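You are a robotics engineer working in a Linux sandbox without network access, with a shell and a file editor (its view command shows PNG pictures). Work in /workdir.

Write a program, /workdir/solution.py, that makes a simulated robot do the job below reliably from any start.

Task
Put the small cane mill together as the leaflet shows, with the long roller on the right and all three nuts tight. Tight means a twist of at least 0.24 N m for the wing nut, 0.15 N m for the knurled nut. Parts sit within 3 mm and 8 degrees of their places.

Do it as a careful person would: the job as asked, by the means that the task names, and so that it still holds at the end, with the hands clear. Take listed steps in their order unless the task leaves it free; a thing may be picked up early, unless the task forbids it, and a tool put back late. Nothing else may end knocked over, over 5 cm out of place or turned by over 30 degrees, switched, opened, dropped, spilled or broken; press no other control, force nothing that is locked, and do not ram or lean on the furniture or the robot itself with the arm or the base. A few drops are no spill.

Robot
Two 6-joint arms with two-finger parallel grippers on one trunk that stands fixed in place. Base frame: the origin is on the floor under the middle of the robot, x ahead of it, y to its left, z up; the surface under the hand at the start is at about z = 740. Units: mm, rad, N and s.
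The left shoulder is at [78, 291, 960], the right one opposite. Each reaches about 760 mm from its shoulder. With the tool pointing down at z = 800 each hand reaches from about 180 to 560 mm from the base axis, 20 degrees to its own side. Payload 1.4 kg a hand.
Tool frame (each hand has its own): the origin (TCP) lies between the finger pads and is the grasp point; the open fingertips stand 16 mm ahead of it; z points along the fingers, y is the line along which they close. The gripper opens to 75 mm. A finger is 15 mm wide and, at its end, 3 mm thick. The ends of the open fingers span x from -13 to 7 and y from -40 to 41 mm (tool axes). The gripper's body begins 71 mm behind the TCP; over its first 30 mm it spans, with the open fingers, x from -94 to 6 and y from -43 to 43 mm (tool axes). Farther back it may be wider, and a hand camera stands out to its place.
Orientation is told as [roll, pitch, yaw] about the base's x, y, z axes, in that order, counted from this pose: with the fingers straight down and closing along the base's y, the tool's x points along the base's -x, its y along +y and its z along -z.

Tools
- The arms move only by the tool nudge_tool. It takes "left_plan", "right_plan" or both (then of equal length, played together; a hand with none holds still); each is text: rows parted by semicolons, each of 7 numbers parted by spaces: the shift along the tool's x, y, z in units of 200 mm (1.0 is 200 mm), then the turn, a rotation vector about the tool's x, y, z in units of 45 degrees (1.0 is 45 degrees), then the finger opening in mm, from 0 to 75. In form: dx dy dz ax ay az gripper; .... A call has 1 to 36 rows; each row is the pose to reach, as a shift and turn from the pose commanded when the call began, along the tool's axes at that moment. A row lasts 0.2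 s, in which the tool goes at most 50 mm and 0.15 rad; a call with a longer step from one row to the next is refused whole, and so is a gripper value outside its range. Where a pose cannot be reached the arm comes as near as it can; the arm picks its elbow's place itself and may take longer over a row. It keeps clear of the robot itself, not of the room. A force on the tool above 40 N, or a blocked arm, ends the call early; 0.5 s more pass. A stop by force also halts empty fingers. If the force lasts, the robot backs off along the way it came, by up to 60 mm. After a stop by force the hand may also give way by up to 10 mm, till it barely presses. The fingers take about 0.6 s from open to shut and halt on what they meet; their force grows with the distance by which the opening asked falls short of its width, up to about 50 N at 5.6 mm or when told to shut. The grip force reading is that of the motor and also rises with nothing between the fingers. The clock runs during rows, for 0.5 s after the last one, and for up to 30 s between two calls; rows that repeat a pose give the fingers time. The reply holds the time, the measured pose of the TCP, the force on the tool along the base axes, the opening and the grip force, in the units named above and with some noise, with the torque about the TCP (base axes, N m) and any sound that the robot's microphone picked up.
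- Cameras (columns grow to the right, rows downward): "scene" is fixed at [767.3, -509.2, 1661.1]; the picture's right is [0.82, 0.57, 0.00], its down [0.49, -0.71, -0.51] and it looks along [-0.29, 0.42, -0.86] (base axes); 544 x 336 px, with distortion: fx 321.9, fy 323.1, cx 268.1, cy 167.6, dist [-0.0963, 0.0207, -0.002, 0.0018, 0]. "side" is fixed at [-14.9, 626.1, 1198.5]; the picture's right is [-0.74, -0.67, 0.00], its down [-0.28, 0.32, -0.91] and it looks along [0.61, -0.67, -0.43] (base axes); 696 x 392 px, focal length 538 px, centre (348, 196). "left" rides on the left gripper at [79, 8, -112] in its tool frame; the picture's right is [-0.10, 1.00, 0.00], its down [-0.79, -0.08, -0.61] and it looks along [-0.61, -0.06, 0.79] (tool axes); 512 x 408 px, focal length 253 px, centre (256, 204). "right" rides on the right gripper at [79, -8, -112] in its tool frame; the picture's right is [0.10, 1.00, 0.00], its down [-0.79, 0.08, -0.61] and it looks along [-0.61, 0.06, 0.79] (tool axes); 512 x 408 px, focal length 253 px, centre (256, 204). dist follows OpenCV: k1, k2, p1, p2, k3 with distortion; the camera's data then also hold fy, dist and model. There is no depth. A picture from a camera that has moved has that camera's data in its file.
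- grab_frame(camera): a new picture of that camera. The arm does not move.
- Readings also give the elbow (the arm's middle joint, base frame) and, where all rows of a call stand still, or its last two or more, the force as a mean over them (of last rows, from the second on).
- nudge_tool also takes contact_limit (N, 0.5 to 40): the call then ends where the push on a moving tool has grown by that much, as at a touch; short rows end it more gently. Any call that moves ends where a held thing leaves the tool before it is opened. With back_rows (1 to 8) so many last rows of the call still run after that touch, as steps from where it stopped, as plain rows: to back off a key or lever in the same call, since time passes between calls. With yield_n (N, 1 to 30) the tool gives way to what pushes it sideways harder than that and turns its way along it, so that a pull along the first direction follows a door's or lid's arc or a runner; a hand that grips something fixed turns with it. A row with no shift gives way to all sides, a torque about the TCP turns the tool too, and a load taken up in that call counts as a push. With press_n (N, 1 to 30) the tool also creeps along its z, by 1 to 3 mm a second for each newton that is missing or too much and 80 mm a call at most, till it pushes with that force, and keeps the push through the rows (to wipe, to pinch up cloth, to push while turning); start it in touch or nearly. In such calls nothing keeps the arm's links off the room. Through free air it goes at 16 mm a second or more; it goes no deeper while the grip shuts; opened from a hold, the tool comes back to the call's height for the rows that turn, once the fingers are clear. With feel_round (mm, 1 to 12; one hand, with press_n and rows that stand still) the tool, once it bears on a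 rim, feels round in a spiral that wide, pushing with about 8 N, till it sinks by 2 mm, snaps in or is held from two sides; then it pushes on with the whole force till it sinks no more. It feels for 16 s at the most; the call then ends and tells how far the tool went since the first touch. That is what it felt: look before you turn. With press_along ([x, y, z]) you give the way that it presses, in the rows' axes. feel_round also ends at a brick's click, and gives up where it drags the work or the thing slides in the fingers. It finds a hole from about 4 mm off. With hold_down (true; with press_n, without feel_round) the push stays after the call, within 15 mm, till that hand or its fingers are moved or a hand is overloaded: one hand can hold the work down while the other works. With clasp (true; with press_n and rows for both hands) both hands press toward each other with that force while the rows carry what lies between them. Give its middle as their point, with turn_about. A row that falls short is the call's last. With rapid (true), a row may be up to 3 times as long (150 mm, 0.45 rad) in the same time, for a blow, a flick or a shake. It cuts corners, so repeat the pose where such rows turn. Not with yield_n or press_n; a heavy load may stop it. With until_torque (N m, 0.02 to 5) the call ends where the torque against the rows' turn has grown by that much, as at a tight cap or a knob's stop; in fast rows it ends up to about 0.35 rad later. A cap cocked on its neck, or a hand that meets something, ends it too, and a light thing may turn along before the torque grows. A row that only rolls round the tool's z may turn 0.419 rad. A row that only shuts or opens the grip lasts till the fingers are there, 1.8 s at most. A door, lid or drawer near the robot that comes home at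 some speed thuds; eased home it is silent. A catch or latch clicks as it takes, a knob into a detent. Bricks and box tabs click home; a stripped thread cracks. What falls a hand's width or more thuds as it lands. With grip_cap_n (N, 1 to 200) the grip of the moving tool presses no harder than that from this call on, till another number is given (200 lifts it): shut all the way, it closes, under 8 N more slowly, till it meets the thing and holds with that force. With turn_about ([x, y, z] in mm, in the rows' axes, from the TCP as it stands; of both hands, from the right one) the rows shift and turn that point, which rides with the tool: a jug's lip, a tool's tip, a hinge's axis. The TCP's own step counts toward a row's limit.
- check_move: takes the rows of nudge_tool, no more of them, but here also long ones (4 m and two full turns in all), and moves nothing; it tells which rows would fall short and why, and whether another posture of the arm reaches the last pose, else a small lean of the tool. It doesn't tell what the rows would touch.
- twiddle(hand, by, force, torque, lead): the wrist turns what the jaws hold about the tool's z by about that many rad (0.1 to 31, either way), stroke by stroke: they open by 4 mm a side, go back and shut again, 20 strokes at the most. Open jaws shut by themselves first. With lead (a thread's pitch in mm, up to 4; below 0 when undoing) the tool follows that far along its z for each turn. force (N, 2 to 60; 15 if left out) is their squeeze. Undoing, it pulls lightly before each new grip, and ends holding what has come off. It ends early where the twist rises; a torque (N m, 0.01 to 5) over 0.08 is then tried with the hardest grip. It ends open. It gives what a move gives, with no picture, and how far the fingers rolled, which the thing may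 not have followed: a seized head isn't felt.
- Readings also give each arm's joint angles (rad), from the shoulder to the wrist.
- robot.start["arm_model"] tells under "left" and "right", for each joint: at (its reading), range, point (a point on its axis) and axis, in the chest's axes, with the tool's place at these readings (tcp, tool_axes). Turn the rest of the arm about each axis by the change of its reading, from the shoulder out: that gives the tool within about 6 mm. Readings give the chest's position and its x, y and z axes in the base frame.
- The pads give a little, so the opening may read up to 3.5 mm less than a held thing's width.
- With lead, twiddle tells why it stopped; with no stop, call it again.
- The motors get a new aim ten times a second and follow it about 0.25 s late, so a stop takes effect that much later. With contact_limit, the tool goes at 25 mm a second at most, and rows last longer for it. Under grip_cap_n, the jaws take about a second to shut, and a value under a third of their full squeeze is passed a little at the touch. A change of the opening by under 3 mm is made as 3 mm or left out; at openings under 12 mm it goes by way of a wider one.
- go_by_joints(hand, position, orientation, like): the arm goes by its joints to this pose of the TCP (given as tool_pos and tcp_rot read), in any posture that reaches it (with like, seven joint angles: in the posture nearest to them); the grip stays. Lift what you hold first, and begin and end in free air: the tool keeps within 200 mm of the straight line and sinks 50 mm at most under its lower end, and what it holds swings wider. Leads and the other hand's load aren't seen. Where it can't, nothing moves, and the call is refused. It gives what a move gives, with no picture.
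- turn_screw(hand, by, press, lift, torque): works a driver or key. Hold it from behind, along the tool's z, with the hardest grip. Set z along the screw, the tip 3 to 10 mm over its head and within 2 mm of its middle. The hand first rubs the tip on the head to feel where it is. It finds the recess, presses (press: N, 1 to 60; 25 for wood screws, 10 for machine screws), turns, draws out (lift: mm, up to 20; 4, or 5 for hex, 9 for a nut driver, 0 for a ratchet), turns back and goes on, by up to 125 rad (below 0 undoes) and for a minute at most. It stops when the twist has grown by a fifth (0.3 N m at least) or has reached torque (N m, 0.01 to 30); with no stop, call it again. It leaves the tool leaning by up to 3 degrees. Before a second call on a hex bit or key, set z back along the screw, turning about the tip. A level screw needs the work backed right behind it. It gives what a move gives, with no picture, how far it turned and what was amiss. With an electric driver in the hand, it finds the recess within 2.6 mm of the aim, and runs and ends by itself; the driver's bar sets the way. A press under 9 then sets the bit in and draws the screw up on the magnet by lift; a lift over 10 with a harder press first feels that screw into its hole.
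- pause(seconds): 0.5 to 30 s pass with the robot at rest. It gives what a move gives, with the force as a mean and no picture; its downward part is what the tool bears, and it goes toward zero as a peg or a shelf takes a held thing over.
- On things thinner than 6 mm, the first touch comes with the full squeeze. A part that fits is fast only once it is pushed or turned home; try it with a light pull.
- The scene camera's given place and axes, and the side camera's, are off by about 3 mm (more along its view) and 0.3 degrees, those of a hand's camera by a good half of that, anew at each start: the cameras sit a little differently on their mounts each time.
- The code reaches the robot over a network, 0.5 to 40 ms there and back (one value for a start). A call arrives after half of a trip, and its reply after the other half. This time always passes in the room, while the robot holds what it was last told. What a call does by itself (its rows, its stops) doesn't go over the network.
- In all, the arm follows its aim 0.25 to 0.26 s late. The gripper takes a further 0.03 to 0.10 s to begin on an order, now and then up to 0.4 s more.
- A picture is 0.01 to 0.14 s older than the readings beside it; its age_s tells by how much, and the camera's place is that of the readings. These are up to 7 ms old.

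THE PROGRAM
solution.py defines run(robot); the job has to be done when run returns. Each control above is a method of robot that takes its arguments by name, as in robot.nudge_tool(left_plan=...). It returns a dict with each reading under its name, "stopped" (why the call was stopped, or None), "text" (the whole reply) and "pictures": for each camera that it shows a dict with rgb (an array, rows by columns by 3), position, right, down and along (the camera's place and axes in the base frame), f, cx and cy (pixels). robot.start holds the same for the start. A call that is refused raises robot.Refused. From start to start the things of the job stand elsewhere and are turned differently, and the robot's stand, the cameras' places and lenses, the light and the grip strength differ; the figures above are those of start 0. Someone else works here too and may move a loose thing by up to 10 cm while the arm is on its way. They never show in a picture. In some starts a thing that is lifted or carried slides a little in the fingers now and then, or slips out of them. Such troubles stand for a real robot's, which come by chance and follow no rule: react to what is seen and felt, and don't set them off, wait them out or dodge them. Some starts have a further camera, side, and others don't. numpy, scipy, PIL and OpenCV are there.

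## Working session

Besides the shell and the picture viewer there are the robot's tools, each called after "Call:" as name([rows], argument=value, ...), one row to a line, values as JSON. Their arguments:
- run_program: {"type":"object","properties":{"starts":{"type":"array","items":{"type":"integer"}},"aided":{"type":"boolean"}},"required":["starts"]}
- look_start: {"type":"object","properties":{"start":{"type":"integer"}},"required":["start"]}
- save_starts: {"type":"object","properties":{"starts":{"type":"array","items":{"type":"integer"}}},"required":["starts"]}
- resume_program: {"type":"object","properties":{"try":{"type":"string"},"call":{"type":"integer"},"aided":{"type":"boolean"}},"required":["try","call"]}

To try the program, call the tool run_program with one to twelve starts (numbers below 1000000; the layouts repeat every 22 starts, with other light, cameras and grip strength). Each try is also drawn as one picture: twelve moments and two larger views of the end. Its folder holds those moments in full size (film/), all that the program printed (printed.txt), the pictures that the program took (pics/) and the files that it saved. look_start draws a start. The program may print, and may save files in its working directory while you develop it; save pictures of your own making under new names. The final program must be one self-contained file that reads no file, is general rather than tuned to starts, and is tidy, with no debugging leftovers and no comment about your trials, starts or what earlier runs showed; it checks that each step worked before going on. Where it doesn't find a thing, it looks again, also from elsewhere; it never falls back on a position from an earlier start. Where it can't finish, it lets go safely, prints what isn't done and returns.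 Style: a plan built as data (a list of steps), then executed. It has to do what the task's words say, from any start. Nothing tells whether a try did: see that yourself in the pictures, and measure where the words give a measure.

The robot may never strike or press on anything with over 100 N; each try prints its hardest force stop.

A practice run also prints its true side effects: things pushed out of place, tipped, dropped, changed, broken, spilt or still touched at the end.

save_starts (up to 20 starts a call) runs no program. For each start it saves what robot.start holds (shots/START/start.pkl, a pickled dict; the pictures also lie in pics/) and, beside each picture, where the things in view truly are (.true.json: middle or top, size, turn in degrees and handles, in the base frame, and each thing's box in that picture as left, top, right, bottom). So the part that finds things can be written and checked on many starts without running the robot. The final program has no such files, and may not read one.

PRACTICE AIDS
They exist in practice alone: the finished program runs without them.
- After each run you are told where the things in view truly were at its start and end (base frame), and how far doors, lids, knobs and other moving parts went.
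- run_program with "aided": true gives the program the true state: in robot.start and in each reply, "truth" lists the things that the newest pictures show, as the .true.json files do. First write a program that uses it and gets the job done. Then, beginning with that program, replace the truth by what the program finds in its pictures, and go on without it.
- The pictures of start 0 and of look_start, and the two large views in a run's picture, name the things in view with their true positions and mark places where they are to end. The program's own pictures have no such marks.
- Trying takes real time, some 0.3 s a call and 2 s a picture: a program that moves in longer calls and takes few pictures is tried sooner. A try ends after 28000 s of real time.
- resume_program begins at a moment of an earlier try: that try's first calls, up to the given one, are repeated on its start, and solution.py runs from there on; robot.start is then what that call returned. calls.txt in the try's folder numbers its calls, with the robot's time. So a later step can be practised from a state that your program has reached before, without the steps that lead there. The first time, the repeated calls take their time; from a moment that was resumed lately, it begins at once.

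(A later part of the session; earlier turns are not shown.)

```bash
cd /workdir && cat src/70_routes.py src/75_grips.py
```

```text
# ------------------------------------------------------------------------------------ routes

def grip_pose(point, heading, tilt):
    """The tool's pose with the middle of its fingertips at this point."""
    R = tool_axes(heading, tilt)
    return pose(point - R @ NIB, R)


def bearing(arm, point):
    return np.arctan2(*(point - arm.linkage.foot)[1::-1])


def strain(arm, T):
    """How awkward this tool pose is for the arm; infinite if it is out of reach."""
    q = arm.linkage.solve(shifted(T, -arm.errors[6:9])) - arm.errors[:6]
    ends = np.minimum(q - Linkage.LOW, Linkage.HIGH - q)
    if arm.linkage.room(q) < 0.08:
        return np.inf
    return (max(0, 1.15 - q[2]) / 0.25) ** 2 + ((np.maximum(0.25 - ends, 0) / 0.15) ** 2).sum() + 0.3 * (q[4] - QUARTER) ** 2


def hand_parts(arm, opening):
    return [(part.shape, pose((0, side * opening, 0))) for part, side in zip(arm.parts, (-0.5, 0.5, 0, 0))]


class Room:
    """Tells how far a hand, and what it holds, stays from everything else."""

    REACH = 40.0
    LEAST = np.array([[-0.4, -0.4, 8, 8], [-0.3, -0.3, 4, 4]])
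    COMFORT = np.array([[12, 12, 28, 28], [0, 0, 14, 14]])

    def __init__(self, world, arm, opening=None, ignore=None, alone=False):
        self.parts = hand_parts(arm, max(arm.opening, arm.grip) if opening is None else opening)
        if arm.held and arm.held is not ignore:
            self.parts.append((arm.held.shape, arm.held.local))
        others = [] if alone else world.other(arm).parts
        self.bodies = [(thing.shape, inverse(thing.pose)) for thing in world.things + others
                       if thing is not arm.held and thing is not ignore]

    def reserve(self, arm, opening, T):
        """Keeps free the place that another hand will take at this pose."""
        self.bodies += [(shape, inverse(T @ local)) for shape, local in hand_parts(arm, opening)]

    def gap(self, part, P):
        least = self.REACH
        for shape, back in self.bodies:
            if np.linalg.norm(apply(back @ P, part.centre) - shape.centre) < shape.radius + part.radius + least:
                least = min(least, shape.gap(apply(back @ P, part.skin), max(least, 0)))
        return least

    def gaps(self, T):
        """The free space round each of the hand's parts, and half its height, with the tool at this pose."""
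        placed = [(part, T @ local) for part, local in self.parts]
        return np.array([[self.gap(part, P) for part, P in placed],
                         [((part.skin @ P[2, :3]).min() + P[2, 3] - TABLE) / 2 for part, P in placed]])

    def crowding(self, T):
        gaps = self.gaps(T)[:, :4]
        return np.inf if (gaps < self.LEAST).any() else ((np.maximum(self.COMFORT - gaps, 0) / 7) ** 2).sum()


def cheapest(options, extra):
    """Of (cost, choice) pairs, the one that costs least once the extra cost of its choice is added."""
    best = (np.inf, None)
    for cost, choice in sorted(options, key=lambda option: option[0]):
        if cost >= best[0]:
            break
        cost += extra(choice)
        if cost < best[0]:
            best = (cost, choice)
    return best


def stride(arm, a, b, pace):
    """Postures from a to b, at most about this many millimetres apart and closer at both ends."""
    step = difference(arm.linkage.forward(a), arm.linkage.forward(b))
    count = int(1.5 * max(np.linalg.norm(step[:3]), 250 * np.linalg.norm(step[3:]), 200 * abs(b - a).max()) / pace) + 1
    return [a + (b - a) * (1 - np.cos(angle)) / 2 for angle in np.linspace(0, np.pi, count + 1)[1:]]


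def raised(arm, q, level):
    """A posture with the tool lifted to this height, and drawn in as far as that takes."""
    T = arm.true_pose(q)
    if level < T[2, 3] + 5:
        return q
    inward = unit((arm.linkage.foot - T[:3, 3]) * [1, 1, 0])
    postures = [arm.posture(shifted(T, (level - T[2, 3]) * UP + way * inward)) for way in range(0, 150, 10)]
    return next((each for each in postures if each[2] > min(q[2], 0.75)), postures[-1]).clip(Linkage.LOW + 0.04, Linkage.HIGH - 0.04)


def travel(world, arm, goal, margin=22):
    """Takes the tool to a true pose over the lowest way that keeps clear of everything."""
    room, start, end = Room(world, arm), arm.q, arm.posture(goal)
    ends = [(T[:3, 3], room.gaps(T)) for T in (arm.pose, goal)]
    home = arm.posture(parking(arm))

    def squeeze(corners):
        worst = 0
        for q in (q for a, b in zip(corners, corners[1:]) for q in stride(arm, a, b, 22)):
            T = arm.true_pose(q)
            needed = np.min([gaps + 0.25 * np.linalg.norm(T[:3, 3] - at) - 3 for at, gaps in ends], 0)
            worst = max(worst, (np.minimum(needed, margin) - room.gaps(T)).max())
            if worst > 12:
                return np.inf
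        return worst

    low = min(at[2] for at, _ in ends)
    ways = [(0.01 * (level - low) + 3 * len(via), [start, raised(arm, start, level), *via, raised(arm, end, level), end])
            for level in np.arange(low, max(low, 1080) + 1, 25) for via in ([], [home])]
    _, corners = cheapest(ways, squeeze)
    if corners is None:
        raise Trouble(f'no free way for the {arm.side} arm')
    arm.follow([q for a, b in zip(corners, corners[1:]) if a is not b for q in stride(arm, a, b, 30)])


def parking(arm):
    return pose((300, -380 * arm.linkage.sign, 1020), tool_axes(0, 0))


def park(world, arm):
    if arm is not world.steadying and np.linalg.norm(arm.position - parking(arm)[:3, 3]) > 40:
        arm.grip = 75
        travel(world, arm, parking(arm))


def overlook(world, arm, point):
    """Brings this arm's camera high over a point on the table, which then shows clear of the fingers."""
    options, arm.grip, room = [], 75, Room(world, arm, 75)
    for turn, tilt, height in itertools.product((-20, 0, 20), range(-12, 55, 6), (220, 260)):
        R = tool_axes(bearing(arm, point) + turn * DEG, tilt * DEG)
        sight, eye = R @ [-0.34, 0, 0.94], R @ arm.camera.local[:3, 3]
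        T = pose(point + sight * (eye[2] + height) / sight[2] - eye, R)
        options.append((strain(arm, T) + abs(tilt) / 15 + abs(turn) / 40 + height / 40, T))
    _, T = cheapest(options, lambda T: 0 if room.gaps(T).min() > 25 else np.inf)
    if T is not None:
        travel(world, arm, T)
    return T is not None


def watch(world, arm, point, depth=0):
    """Brings this arm's camera to where it sees the point well, while the other hand may go down by the depth."""
    other, arm.grip = world.other(arm), 75
    room, across = Room(world, arm), unit(point - other.camera.position)
    screens = list(room.bodies)
    for rise in (-depth, 35):
        room.reserve(other, other.opening + 18, shifted(other.pose, rise * UP))
    ring = point + np.array([(12 * np.cos(a), 12 * np.sin(a), 3) for a in np.arange(8) * np.pi / 4])

    def view(T):
        eye = apply(T, arm.camera.local[:3, 3])
        hidden = sum(shape.hides(apply(back, ring), apply(back, eye), 2) for shape, back in screens) > 0
        least = min(room.gaps(T).min(), room.REACH)
        return np.inf if least < 18 else 6 * hidden.mean() + (room.REACH - least) / 8

    options = []
    for turn, tilt, ahead in itertools.product(range(-75, 76, 15), range(0, 61, 12), (80, 110, 140, 180)):
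        R = tool_axes(bearing(arm, point) + turn * DEG, tilt * DEG)
        T = pose(point - ahead * R[:, 2], R)
        alike = unit(point - apply(T, arm.camera.local[:3, 3])) @ across
        options.append((strain(arm, T) / 2 + ahead / 50 + 5 * alike ** 2 + abs(tilt - 30) / 30, T))
    _, T = cheapest(options, view)
    if T is not None:
        travel(world, arm, T)
    return T is not None


# ------------------------------------------------------------------------------------- grips

# Where the fingertips go on a thing, the tool's headings that come to the same there, the width that
# the fingers meet and how far that may vary, and the least tilt that keeps the hand off the rest of it.
Grip = namedtuple('Grip', 'point headings width leeway tilt', defaults=[3.5, 0])
ROUND, SQUARE = tuple(np.arange(24) * 15 * DEG), tuple(np.arange(4) * QUARTER)
GRIPS = {
    'strainer': [Grip((0, 0, 17), ROUND, 28.6)],
    'bush': [Grip((0, 0, 13.5), ROUND, 25.2)],
    'short roller': [Grip((0, 0, 88), SQUARE, 8.2)],
    'long roller': [Grip((0, 0, 92), SQUARE, 8.2)],
    'plate': [Grip((0, 0, 2.5), SQUARE[::2], 32)],
    'wing nut': [Grip((0, 0, 4), SQUARE[::2], 15.5)],
    'gear': [Grip((0, 0, 12), SQUARE, 17)],
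    'crank': [Grip((42, 0, 4), (0,), 11, tilt=20 * DEG), Grip((42, 0, 4), (np.pi,), 11)],
    'knurled nut': [Grip((0, 0, 4), ROUND, 25)],
}
KNOB_GRIPS = [Grip((102.1, 0, 28), (heading,), 22.4) for heading in ROUND]
# These will do for moving a thing on the table, but are not exact enough for fitting it.
ROUGH_GRIPS = {'crank': KNOB_GRIPS, 'gear': [Grip((0, 0, 12), ROUND, 21, 7)]}
WEIGHTS = {'short roller': 5.5, 'long roller': 5.6, 'plate': 4.0, 'crank': 1.3, 'gear': 0.8, 'bush': 0.4}
GAPE = 18
Hold = namedtuple('Hold', 'arm grip tilt')
Carry = namedtuple('Carry', 'cost arm grip tool goal')


class Place:
    """The ways to hold a thing that stands at one of these poses, and what each costs."""

    def __init__(self, world, thing, poses, grips, care=1):
        self.rooms = {(arm, width): Room(world, arm, width + GAPE, thing, alone=True)
                      for arm in world.arms for width in {grip.width for grip in grips}}
        self.options, self.chosen, self.pose = {}, {}, poses[0]
        for arm, grip, S in itertools.product(world.arms, grips, poses):
            point = apply(S, grip.point)
            headings = [yaw_of(S) + turn for turn in grip.headings if np.cos(yaw_of(S) + turn - bearing(arm, point)) > -0.2]
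            for heading, tilt in itertools.product(headings, np.arange(grip.tilt, 71 * DEG, 5 * DEG)):
                T = grip_pose(point, heading, tilt)
                cost = care * max(strain(arm, T), strain(arm, shifted(T, 40 * UP)))
                if cost < np.inf:
                    self.options.setdefault(Hold(arm, grip, tilt), []).append((cost, T))

    def least(self, hold):
        return min(cost for cost, _ in self.options[hold])

    def best(self, hold):
        """The cost, with the room round the hand counted in, and the tool's pose."""
        if hold not in self.chosen:
            self.chosen[hold] = cheapest(self.options[hold], self.rooms[hold.arm, hold.grip.width].crowding)
        return self.chosen[hold]


def plan_carry(start, end):
    """The best way to carry a thing from one place to another; the tool's pose is in the thing's axes."""
    def extra(hold):
        return sum(place.best(hold)[0] - place.least(hold) for place in (start, end))

    cost, hold = cheapest([(((hold.tilt - 0.4) / 0.4) ** 2 + start.least(hold) + end.least(hold), hold)
                           for hold in start.options if hold in end.options], extra)
    if hold is None:
        return Carry(np.inf, None, None, None, None)
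    tool = inverse(start.pose) @ start.best(hold)[1]
    return Carry(cost, hold.arm, hold.grip, tool, end.best(hold)[1] @ inverse(tool))


def free_spots(world, thing):
    """Poses on the table with room round the thing, the handiest first."""
    room = Room(world, world.left, ignore=thing, alone=True)
    spots = [flat_pose(x, y, TABLE, yaw) @ flat_pose(-thing.shape.centre[0])
             for x in range(340, 560, 50) for y in range(-420, 421, 60) for yaw in yaws(thing.kind, 30 * DEG)]

    def remoteness(T):
        middle = apply(T, thing.shape.centre)
        reach = min(np.linalg.norm((middle - arm.linkage.foot)[:2]) for arm in world.arms)
        return abs(reach - 390) + 0.3 * np.linalg.norm(middle - thing.position)

    return (T for T in sorted(spots, key=remoteness) if room.gap(thing.shape, T) > 30)


def plan_relay(world, thing, end, bound):
    """The first leg of a carry by way of the table, if both legs together cost less than the bound."""
    grips = GRIPS[thing.kind] + ROUGH_GRIPS.get(thing.kind, [])
    start, best = Place(world, thing, [upright(thing.pose)], grips), None
    for count, T in enumerate(free_spots(world, thing)):
        if best and bound < 4 + count / 6:
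            break
        onward = plan_carry(Place(world, thing, [T], GRIPS[thing.kind]), end).cost
        leg = onward < bound and plan_carry(start, Place(world, thing, [T], grips))
        if leg and leg.cost + onward < bound:
            best, bound = leg, leg.cost + onward
    return best


Sweep = namedtuple('Sweep', 'arm first last tilt')
NUT_GAPE = {'wing nut': 54, 'knurled nut': 44}


def nut_hold(nut, heading, tilt):
    return grip_pose(nut.position + 7 * UP, heading, tilt)


def plan_sweep(world, nut, arms):
    """The arm, tilt and run of headings with which a nut is best turned."""
    options = []
    for arm, tilt in itertools.product(arms, np.array([26, 32, 38, 46, 54]) * DEG):
        room = Room(world, arm, NUT_GAPE[nut.kind], nut, alone=not world.steadying)
        headings = bearing(arm, nut.position) + np.arange(60, -61, -5) * DEG
        tools = [nut_hold(nut, heading, tilt) for heading in headings]
        free = [strain(arm, T) < 4 and (room.gaps(T)[0] > [2, 2, 12, 12]).all() for T in tools]
        for usable, run in itertools.groupby(zip(free, headings), lambda pair: pair[0]):
            run = [heading for _, heading in run]
            if usable and len(run) > 6:
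                options.append((run[0] - run[-1] - 1.5 * abs(tilt - 32 * DEG), Sweep(arm, run[0], run[-1], tilt)))
    if not options:
        raise Trouble(f'no hand can turn the {nut.kind}')
    return max(options, key=lambda option: option[0])[1]
```

```bash
cd /workdir && cat src/80_handling.py src/85_fitting.py
```

```text
# ---------------------------------------------------------------------------------- handling

VIEWS = [
    [(470, -90), (430, -330), (620, -300), (470, 90), (430, 300), (620, 220)],
    [(330, -150), (600, -60), (600, -460), (380, -460), (330, 130), (640, 60), (570, 380), (350, 400)],
]


def survey(world, rounds, done):
    """Looks over the table, one round of points after another, until that has done what was wanted."""
    for points in rounds:
        views = []
        for x, y in points:
            arm = world.arms[int(y < 0)]
            park(world, world.other(arm))
            if overlook(world, arm, np.array([x, y, TABLE])):
                picture = world.shoot(arm)
                if world.things or world.find_mill(picture):
                    views.append((picture, world.mill.pose))
        if views:
            world.search([picture.carry(world.mill.pose @ inverse(then)) for picture, then in views])
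        if done():
            return True
    return False


def find(world, kind):
    """Looks for a lost thing, first where it was last and then all over the table."""
    def found():
        return bool(world.loose(kind))

    places = [thing.position[:2] for thing in world.lost if thing.kind == kind and thing.position.any()]
    near = [[place + step for step in steps] for place in places for steps in ([(0, 0)], [(-70, 0), (50, -80), (50, 80)])]
    if not found() and not survey(world, near + VIEWS, found):
        raise Trouble(f'the {kind} is nowhere to be seen')


def tool_on(thing, carry, rise=0):
    """The tool's pose for a grip on a standing thing, or so much above that."""
    level = upright(thing.pose)
    return shifted(level @ carry.tool, apply(thing.pose, carry.grip.point) - apply(level, carry.grip.point) + rise * UP)


def clearance(thing, point):
    """How far the fingertips must rise from this point of a thing to be well above it."""
    skin = thing.shape.skin
    return skin[np.linalg.norm((skin - point)[:, :2], axis=1) < 30, 2].max() - point[2] + 16


def confirm(world, arm, thing, settled=True):
    if not world.look(arm, thing, settled) and not world.look(arm, thing, False):
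        if thing.parent is None:
            world.lose(thing)
        raise Trouble(f'the {thing.kind} is not where it was')


def inspect(world, thing, carry):
    """Takes a close look at a thing from well above."""
    park(world, world.other(carry.arm))
    carry.arm.grip = 75
    travel(world, carry.arm, tool_on(thing, carry, clearance(thing, carry.grip.point) + 30))
    confirm(world, carry.arm, thing, False)


def grasp(world, thing, carry):
    arm, grip = carry.arm, carry.grip
    park(world, world.other(arm))
    arm.grip = grip.width + GAPE + 4
    travel(world, arm, tool_on(thing, carry, clearance(thing, grip.point)))
    confirm(world, arm, thing)
    arm.glide(tool_on(thing, carry, 12))
    for tolerance in (1.3, 1.6, 2, 2.5, 3):
        arm.ease(tool_on(thing, carry))
        confirm(world, arm, thing)
        if np.linalg.norm(apply(arm.pose, NIB) - apply(thing.pose, grip.point)) < tolerance:
            break
    arm.set_grip(0)
    if abs(arm.opening - grip.width) > grip.leeway:
        raise Trouble(f'the fingers shut to {arm.opening:.0f} mm on the {thing.kind}')


def take(world, thing, carry):
    arm = carry.arm
    grasp(world, thing, carry)
    world.look(arm, thing)
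    arm.held, arm.width, arm.origin = thing, arm.opening, upright(thing.pose)
    thing.hand_to(arm, [0.1] * 3 + [0.004] * 3)
    arm.bear(WEIGHTS.get(thing.kind, 0.1))
    arm.lift(35)
    check_held(world, arm, False)


def check_held(world, arm, settled=True):
    if arm.opening < arm.width / 2:
        raise Trouble(f'the {arm.held.kind} has slipped out of the fingers')
    if not world.look(arm, arm.held, settled) and not world.look(arm, arm.held, False):
        raise Trouble(f'the {arm.held.kind} does not show in the fingers')


def let_go(world, arm, parent, T, sigmas):
    """Opens the fingers on a thing that now stands at this pose, and rises clear of it."""
    thing = arm.held
    point = apply(inverse(thing.local), NIB)
    arm.bear(0)
    arm.relax()
    arm.set_grip(arm.width + GAPE)
    arm.held = None
    world.admit(thing, parent, T, sigmas)
    arm.lift(clearance(thing, point) + 4)


def set_down(world, arm, T):
    """Stands the held thing at this pose in the room; a roller goes back into its hole."""
    thing = arm.held
    rim = 14 * ('roller' in thing.kind)

    def tool(rise):
        return shifted(T, rise * UP) @ inverse(thing.local)

    travel(world, arm, tool(rim + 25))
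    check_held(world, arm, False)
    for _ in range(1 + 2 * bool(rim)):
        arm.ease(tool(rim + 5))
    arm.dip(thing.position[2] - T[2, 3] + 4, thing.position)
    let_go(world, arm, None, flat_pose(*thing.position[:2], T[2, 3], yaw_of(thing.pose)), standing())
    confirm(world, arm, thing, False)


def fetch(world, kind, goals):
    """Takes up a thing of this kind in a grip that suits one of the goals on the mill; returns the hand and that goal."""
    def places(thing):
        return (Place(world, thing, [upright(thing.pose)], GRIPS[kind]),
                Place(world, thing, [world.mill.pose @ goal for goal in goals], GRIPS[kind], care=2))

    def first_sight(thing):
        carry = plan_carry(*places(thing))
        if not carry.arm:
            start = Place(world, thing, [upright(thing.pose)], GRIPS[kind] + ROUGH_GRIPS.get(kind, []))
            carry = plan_carry(start, start)._replace(cost=1e3)
        return carry, thing

    find(world, kind)
    carry, thing = min(map(first_sight, world.loose(kind)), key=lambda option: option[0].cost if option[0].arm else np.inf)
    if not carry.arm:
        raise Trouble(f'no hand reaches the {kind}')
    inspect(world, thing, carry)
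    for relays_left in (2, 1, 0):
        start, end = places(thing)
        carry = plan_carry(start, end)
        leg = relays_left and carry.cost > 8 and 'roller' not in kind and plan_relay(world, thing, end, carry.cost - 4)
        if not leg:
            break
        take(world, thing, leg)
        set_down(world, leg.arm, upright(leg.goal))
    if not carry.arm:
        raise Trouble(f'no hand can carry the {kind} to its place')
    goal = inverse(world.mill.pose) @ carry.goal
    take(world, thing, carry)
    return carry.arm, flat_pose(*goals[0][:3, 3], yaw_of(goal))


# ----------------------------------------------------------------------------------- fitting

# Where a part goes, in the mill's axes: its place, the height at which it first meets what takes
# it, the force that pushes it home, its yaw (None for any), and the seat whose square it sits on.
Seat = namedtuple('Seat', 'kind place rim push yaw shaft', defaults=[8, None, None])
SEATED = 1.6


class Insertion:
    """Brings a held thing down into its seat, with the other hand's camera watching from the side."""

    def __init__(self, world, arm, seat, goal):
        self.world, self.arm, self.seat, self.goal = world, arm, seat, goal
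        self.thing, self.watcher = arm.held, None

    def target(self, height):
        return self.world.mill.pose @ shifted(self.goal, (height - self.goal[2, 3]) * UP)

    def tool(self, height):
        return self.target(height) @ inverse(self.thing.local)

    def height(self):
        return self.world.on_mill(self.thing)[2, 3]

    def look(self, settled=True):
        check_held(self.world, self.arm, settled)
        if self.watcher:
            self.world.look(self.watcher, self.thing)

    def approach(self):
        world, arm, rim = self.world, self.arm, self.seat.rim
        travel(world, arm, self.tool(rim + 26))
        check_held(world, arm, False)
        arm.ease(self.tool(rim + 10))
        if watch(world, world.other(arm), self.target(rim)[:3, 3], rim + 10 - self.goal[2, 3]):
            self.watcher = world.other(arm)
        self.look()

    def miss(self):
        """By how much the thing would miss its entry if the shoulder alone lowered it."""
        off = self.thing.position - self.target(self.seat.rim)[:3, 3]
        return np.linalg.norm(off - off[2] * self.arm.swoop(self.thing.position)[0])

    def aim(self):
        """Comes down again and again until the arm happens to rest right over the entry."""
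        for tolerance in np.linspace(0.55, 1.3, 12):
            self.arm.ease(shifted(self.tool(self.seat.rim), 4 * self.arm.swoop(self.thing.position)[0]))
            if self.miss() < tolerance + 0.2:
                self.look()
                if self.miss() < tolerance:
                    return

    def wiggle(self):
        """Presses lightly and works the thing to and fro."""
        centre = self.target(self.height())[:3, 3]
        square = self.seat.shaft is not None
        poses = [shifted(swung(self.tool(self.height()), centre, square * 0.16 * np.sin(angle / 3)),
                         2.2 * np.sin(angle / 6) * rot_z(angle)[0]) for angle in np.linspace(0, 6 * np.pi, 31)]
        self.arm.drag(poses, 4)

    def sinks_to(self, height):
        """Goes straight down, with a wiggle where it catches; tells whether it got there."""
        start = self.height()
        self.arm.drag([self.tool(each) for each in np.linspace(start, height - 1.5, int(abs(start - height) / 3) + 3)])
        if self.height() > height + 3:
            self.wiggle()
        return self.height() < height + 3

    def enters(self):
        """Tells whether the thing went in as far as it goes without a push."""
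        rim, bottom = self.seat.rim, self.goal[2, 3]
        self.arm.dip(max(2, self.height() - rim + 6), self.thing.position)
        if self.seat.push > 10:
            self.look()
            return np.linalg.norm((self.world.on_mill(self.thing) - self.goal)[:2, 3]) < 1.5
        return all(map(self.sinks_to, np.linspace(rim, bottom, int((rim - bottom) / 13) + 2)[1:]))

    def seated(self):
        T = self.world.on_mill(self.thing)
        return T[2, 3] < self.goal[2, 3] + SEATED and np.linalg.norm((T - self.goal)[:2, 3]) < 3 and lean_of(T) < 6 * DEG

    def goes_home(self):
        for force in (self.seat.push, 1.25 * self.seat.push):
            self.arm.press(force, self.thing.position)
            self.look(False)
            if self.seated():
                return True
        return False

    def run(self):
        self.approach()
        for _ in range(4):
            self.aim()
            if self.enters() and self.goes_home():
                return
            self.arm.relax()
            self.arm.lift(self.seat.rim + 12 - self.height())
            self.look(False)
        raise Trouble(f'the {self.thing.kind} does not go in')


def goals_for(world, seat):
    """The poses on the mill at which a part would sit right."""
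    if seat.yaw is None:
        return [flat_pose(*seat.place, yaw) for yaw in yaws(seat.kind, 15 * DEG)]
    turn = wrap(yaw_of(world.on_mill(world.fitted[seat.shaft])) - seat.yaw, QUARTER) if seat.shaft else 0
    return [flat_pose(*seat.place, seat.yaw + turn)]


def fit_part(world, seat):
    arm, goal = fetch(world, seat.kind, goals_for(world, seat))
    thing, insertion = arm.held, Insertion(world, arm, seat, goal)
    insertion.run()
    for other in world.fitted.values():
        world.belief.loosen(other.slot, [0.2, 0.2, 0.1, 0.004, 0.004, 0.03 * (other.kind != 'plate')])
    droop = 0.1 if seat.kind == 'crank' else 0.015
    let_go(world, arm, world.mill, goal, [0.5, 0.5, 0.8, 0.015, droop, 0.03])
    if not any(world.look(each, thing) for each in (arm, world.other(arm), arm)):
        world.lose(thing)
        raise Trouble(f'the {seat.kind} does not show in its seat')
    world.fitted[seat] = thing
```

```bash
cd /workdir && cat src/90_nuts.py src/95_plan.py src/40_belief.py
```

```text
# -------------------------------------------------------------------------------------- nuts

PITCH = 1.25
SNUG = 0.42


class Spanner:
    """Turns a nut with the fingers, stroke by stroke."""

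    def __init__(self, world, nut):
        self.world, self.nut = world, nut
        arms = [arm for arm in world.arms if arm is not world.steadying]
        self.arm, self.first, self.last, self.tilt = plan_sweep(world, nut, arms)
        self.gape = NUT_GAPE[nut.kind]

    def hold(self, heading, rise=0):
        return shifted(nut_hold(self.nut, heading, self.tilt), rise * UP)

    def look(self):
        self.world.belief.loosen(self.nut.slot, [0.1, 0.1, 0.6, 0.003, 0.003, 0])
        confirm(self.world, self.arm, self.nut, False)

    def come(self):
        """Brings the open fingers round the nut."""
        park(self.world, self.world.other(self.arm))
        self.arm.grip = self.gape
        travel(self.world, self.arm, self.hold(self.first, 34))
        self.look()
        self.arm.glide(self.hold(self.first, 12))
        self.arm.ease(self.hold(self.first))

    def back(self):
        """Opens the fingers and turns them back round the nut."""
        arm, heading = self.arm, heading_of(self.arm.pose)
        arm.move([arm.slack()] * 2, [0, self.gape])
        arm.follow([arm.posture(self.hold(each)) for each in np.linspace(heading, self.first, int(abs(self.first - heading) / 0.13) + 2)])

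    def shut(self):
        self.arm.set_grip(0)
        if self.arm.opening < 11:
            raise Trouble(f'the fingers missed the {self.nut.kind}')

    def turn(self, start, angles, **options):
        """Turns the nut from one angle to another, counted from this pose of the tool; tells whether it was stopped."""
        before, centre = heading_of(self.arm.pose), self.nut.position
        steps = np.linspace(*angles, int(abs(angles[1] - angles[0]) / 0.13) + 2)
        stop = self.arm.drag([swung(start, centre, angle) for angle in steps], 2.5, **options)
        turned = wrap(heading_of(self.arm.pose) - before)
        self.nut.local = self.nut.local @ flat_pose(z=PITCH * turned / (2 * np.pi), yaw=turned)
        return bool(stop)

    def runs_free(self):
        """One quick stroke; tells whether the nut still turned easily."""
        start = self.arm.pose
        return not self.turn(start, (0, self.last - heading_of(start)), until_torque=0.3) and self.arm.moment[2] < SNUG

    def draws_up(self, torque):
        """Turns on in small steps to the end of the stroke; tells whether the torque was reached."""
        start = self.arm.pose
        angles = np.arange(0, self.last - heading_of(start), -7 * DEG)
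        for step in zip(angles, angles[1:]):
            self.turn(start, step)
            if self.arm.moment[2] > torque:
                return True
        return False

    def leave(self):
        self.arm.relax()
        self.arm.set_grip(self.gape)
        self.look()
        self.arm.lift(36)


def tighten(world, seat, bottom, torque):
    """Runs a nut down its thread to the bottom height and draws it up until the wrist reads this torque."""
    nut = world.fitted[seat]
    spanner, snug = Spanner(world, nut), False
    spanner.come()
    for stroke in range(int(25 / (spanner.first - spanner.last)) * 4):
        if stroke % 5 == 0:
            spanner.look()
            spanner.arm.ease(spanner.hold(spanner.first))
        spanner.shut()
        if snug or not spanner.runs_free():
            if spanner.draws_up(torque):
                break
            snug = not snug or spanner.arm.moment[2] > SNUG
        spanner.back()
    else:
        raise Trouble(f'the {nut.kind} does not get tight')
    spanner.leave()
    if world.on_mill(nut)[2, 3] > bottom + SEATED:
        raise Trouble(f'the {nut.kind} is stuck above its seat')


def hold_crank(world, seat, nut_seat):
    """One hand takes the crank by its knob and holds it level, out of the way of the hand that turns the nut."""
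    crank, nut = world.fitted[seat], world.fitted[nut_seat]
    sweep = plan_sweep(world, nut, world.arms)
    arm = world.other(sweep.arm)
    place = Place(world, crank, [upright(crank.pose)], KNOB_GRIPS)
    place.options = {hold: options for hold, options in place.options.items() if hold.arm is arm}
    for room, share in itertools.product(place.rooms.values(), (0.2, 0.5, 0.8)):
        heading = sweep.first + share * (sweep.last - sweep.first)
        room.reserve(sweep.arm, NUT_GAPE[nut.kind], nut_hold(nut, heading, sweep.tilt))
    carry = plan_carry(place, place)
    if not carry.arm:
        raise Trouble('no hand can hold the crank')
    world.belief.loosen(crank.slot, [0.5, 0.5, 0.5, 0.02, 0.03, 0.1])
    grasp(world, crank, carry)
    world.steadying = arm
    world.admit(crank, world.mill, flat_pose(*seat.place[:2], seat.place[2] + 1, yaw_of(world.on_mill(crank))),
                [1, 1, 1, 0.03, 0.03, 0.03])
    arm.glide(tool_on(crank, carry), 3)


def free_crank(world):
    arm, world.steadying = world.steadying, None
    arm.relax()
    arm.set_grip(KNOB_GRIPS[0].width + GAPE)
    arm.lift(48)
    park(world, arm)


def turn_crank(world, seat, nut_seat, yaw):
    """Turns the crank to this yaw by its nut, clockwise only, so that the nut stays tight."""
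    crank, spanner = world.fitted[seat], Spanner(world, world.fitted[nut_seat])
    spanner.come()
    for _ in range(3):
        world.belief.loosen(crank.slot, [0.5, 0.5, 0.5, 0.02, 0.02, 0.1])
        confirm(world, spanner.arm, crank)
        angle = wrap(yaw - yaw_of(world.on_mill(crank)))
        if angle > -4 * DEG:
            break
        spanner.shut()
        before = heading_of(spanner.arm.pose)
        spanner.turn(spanner.arm.pose, (0, max(angle, spanner.last - before)))
        crank.local = crank.local @ flat_pose(yaw=wrap(heading_of(spanner.arm.pose) - before))
    spanner.leave()


# -------------------------------------------------------------------------------------- plan

def take_stock(world):
    for arm in world.arms:
        arm.jump(arm.posture(parking(arm)))
    survey(world, VIEWS + VIEWS[:1], lambda: not world.lost)
    if not world.things:
        raise Trouble('the mill is nowhere to be seen')


def clear_hands(world):
    for arm in world.arms:
        park(world, arm)


def recover(world):
    """After a trouble: puts back what is still held, and takes the working hands up."""
    for arm in world.arms:
        if arm is world.steadying or np.linalg.norm(arm.position - parking(arm)[:3, 3]) < 40:
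            continue
        if arm.held and arm.opening < arm.width / 2:
            world.lose(arm.held)
            arm.held = None
            arm.bear(0)
        arm.relax()
        if not arm.held:
            arm.set_grip(arm.opening + GAPE)
        if arm.position[2] < TABLE + 230:
            arm.lift(45)
        if arm.held:
            set_down(world, arm, arm.origin)


STRAINER = Seat('strainer', (-60, 0, 39.6), 48.2)
LEFT_BUSH = Seat('bush', (0, 24, 40.8), 51.3, 30)
RIGHT_BUSH = Seat('bush', (0, -24, 40.8), 51.3, 30)
SHORT_ROLLER = Seat('short roller', (0, 24, 47), 61, yaw=-30 * DEG)
LONG_ROLLER = Seat('long roller', (0, -24, 47), 61, yaw=45 * DEG)
PLATE = Seat('plate', (0, 0, 118.2), 174, yaw=QUARTER)
LEFT_WING_NUT = Seat('wing nut', (0, 85.1, 136), 142.7, 5)
RIGHT_WING_NUT = Seat('wing nut', (0, -85.1, 136), 142.7, 5)
LEFT_GEAR = Seat('gear', (0, 24, 129.8), 149, yaw=SHORT_ROLLER.yaw, shaft=SHORT_ROLLER)
RIGHT_GEAR = Seat('gear', (0, -24, 129.8), 174, yaw=LONG_ROLLER.yaw, shaft=LONG_ROLLER)
CRANK = Seat('crank', (0, -24, 148.4), 174, yaw=LONG_ROLLER.yaw, shaft=LONG_ROLLER)
KNURLED_NUT = Seat('knurled nut', (0, -24, 168.6), 174, 5)

# The torques are wrist readings, which include about 0.17 N m of the joints' own friction.
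Step = namedtuple('Step', 'name action details', defaults=[()])
PLAN = [
    Step('find the mill and its parts', take_stock),
    Step('put the strainer into the spout', fit_part, [STRAINER]),
    Step('press in the left bush', fit_part, [LEFT_BUSH]),
    Step('press in the right bush', fit_part, [RIGHT_BUSH]),
    Step('stand the short roller on the left', fit_part, [SHORT_ROLLER]),
    Step('stand the long roller on the right', fit_part, [LONG_ROLLER]),
    Step('lay the bridge plate on', fit_part, [PLATE]),
    Step('put the left wing nut on', fit_part, [LEFT_WING_NUT]),
    Step('tighten the left wing nut', tighten, [LEFT_WING_NUT, 128.7, 0.8]),
    Step('put the right wing nut on', fit_part, [RIGHT_WING_NUT]),
    Step('tighten the right wing nut', tighten, [RIGHT_WING_NUT, 128.7, 0.8]),
    Step('put the left gear on', fit_part, [LEFT_GEAR]),
    Step('put the right gear on', fit_part, [RIGHT_GEAR]),
    Step('put the crank on', fit_part, [CRANK]),
    Step('put the knurled nut on', fit_part, [KNURLED_NUT]),
    Step('hold the crank', hold_crank, [CRANK, KNURLED_NUT]),
    Step('tighten the knurled nut', tighten, [KNURLED_NUT, 162.8, 0.58]),
    Step('let go of the crank', free_crank),
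    Step('turn the crank as the leaflet shows it', turn_crank, [CRANK, KNURLED_NUT, 15 * DEG]),
    Step('take the hands away', clear_hands),
]
ATTEMPTS = 5


def attempt(world, action, *details):
    """Tells whether the action went through."""
    try:
        action(world, *details)
        return True
    except (Trouble, world.robot.Refused) as trouble:
        print(f'  {trouble}')
        return False


def carry_out(world, step):
    for _ in range(ATTEMPTS):
        if attempt(world, step.action, *step.details):
            return True
        if not any(attempt(world, recover) for _ in range(2)):
            break
    return False


def give_up(world):
    if world.steadying:
        attempt(world, free_crank)
    attempt(world, recover)
    attempt(world, clear_hands)


def run(robot):
    world = World(robot, [step.details[0].kind for step in PLAN if step.action is fit_part])
    for number, step in enumerate(PLAN):
        print(step.name)
        if not carry_out(world, step):
            give_up(world)
            print('Not done: ' + '; '.join(step.name for step in PLAN[number:]))
            return
    print('The mill is put together.')
# ------------------------------------------------------------------------------------ belief

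class Belief:
    """A Kalman filter over the errors of all frames."""

    SIZE = 200

    def __init__(self):
        self.spread = np.zeros((self.SIZE, self.SIZE))
        self.frames, self.used = [], 0

    def enrol(self, frame, sigmas):
        slot = slice(self.used, self.used + len(sigmas))
        self.used = slot.stop
        self.frames.append(frame)
        self.forget(slot, sigmas)
        return slot

    def forget(self, slot, sigmas):
        self.spread[slot], self.spread[:, slot] = 0, 0
        self.loosen(slot, sigmas)

    def loosen(self, slot, sigmas):
        """Adds errors of these sizes or, given a matrix, along its columns."""
        root = np.diag(sigmas) if np.ndim(sigmas) == 1 else sigmas
        self.spread[slot, slot] += root @ root.T

    def transform(self, slot, rows):
        """The errors in this slot become these combinations of all errors."""
        self.spread[slot] = rows @ self.spread
        self.spread[:, slot] = self.spread @ rows.T

    def relation(self, frame, other):
        """How the errors move one frame against another (or the room), in the first one's axes."""
        return adjoint(inverse(frame.pose)) @ (frame.jacobian() - (other.jacobian() if other else 0))

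    def observe(self, frame, other, relative, before, after):
        """Takes in a frame's pose against another, whose covariance a measurement shrank from before to after."""
        gain = np.linalg.solve(before, self.relation(frame, other) @ self.spread).T
        self.spread -= gain @ (before - after) @ gain.T
        self.spread = (self.spread + self.spread.T) / 2
        start = inverse(other.pose) @ frame.pose
        miss = difference(start, relative)
        goal = self.relation(frame, other) @ gain @ miss
        for _ in range(3):
            change = gain @ miss
            for each in self.frames:
                each.correct(change[each.slot])
            miss = goal - difference(start, inverse(other.pose) @ frame.pose)


def difference(A, B):
    """The shift and turn from pose A to pose B, in A's axes."""
    D = inverse(A) @ B
    return np.r_[D[:3, 3], rotvec(D)]


class Frame:
    """An uncertain pose that rides on a parent frame, or stands in the room."""

    def __init__(self, belief, parent, local, sigmas):
        self.belief, self.parent, self.local = belief, parent, local
        self.slot = belief.enrol(self, sigmas)

    @property
    def pose(self):
        return self.parent.pose @ self.local if self.parent else self.local

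    @property
    def position(self):
        return self.pose[:3, 3]

    def jacobian(self):
        J = self.parent.jacobian() if self.parent else np.zeros((6, Belief.SIZE))
        J[:, self.slot] += adjoint(self.pose)
        return J

    def correct(self, change):
        self.local = self.local @ pose(change[:3], rot(change[3:]))

    def put(self, parent, local, sigmas):
        self.parent, self.local = parent, local
        self.belief.forget(self.slot, sigmas)

    def hand_to(self, parent, sigmas):
        """From now on it rides on another parent; the change jolts it by so much."""
        self.belief.transform(self.slot, self.belief.relation(self, parent))
        self.parent, self.local = parent, inverse(parent.pose) @ self.pose if parent else self.pose
        self.belief.loosen(self.slot, sigmas)


class Thing(Frame):
    """A body with a shape."""

    def __init__(self, belief, kind, parent=None, local=np.eye(4), sigmas=(0,) * 6):
        super().__init__(belief, parent, local, sigmas)
        self.kind, self.shape = kind, SHAPES[kind]
```

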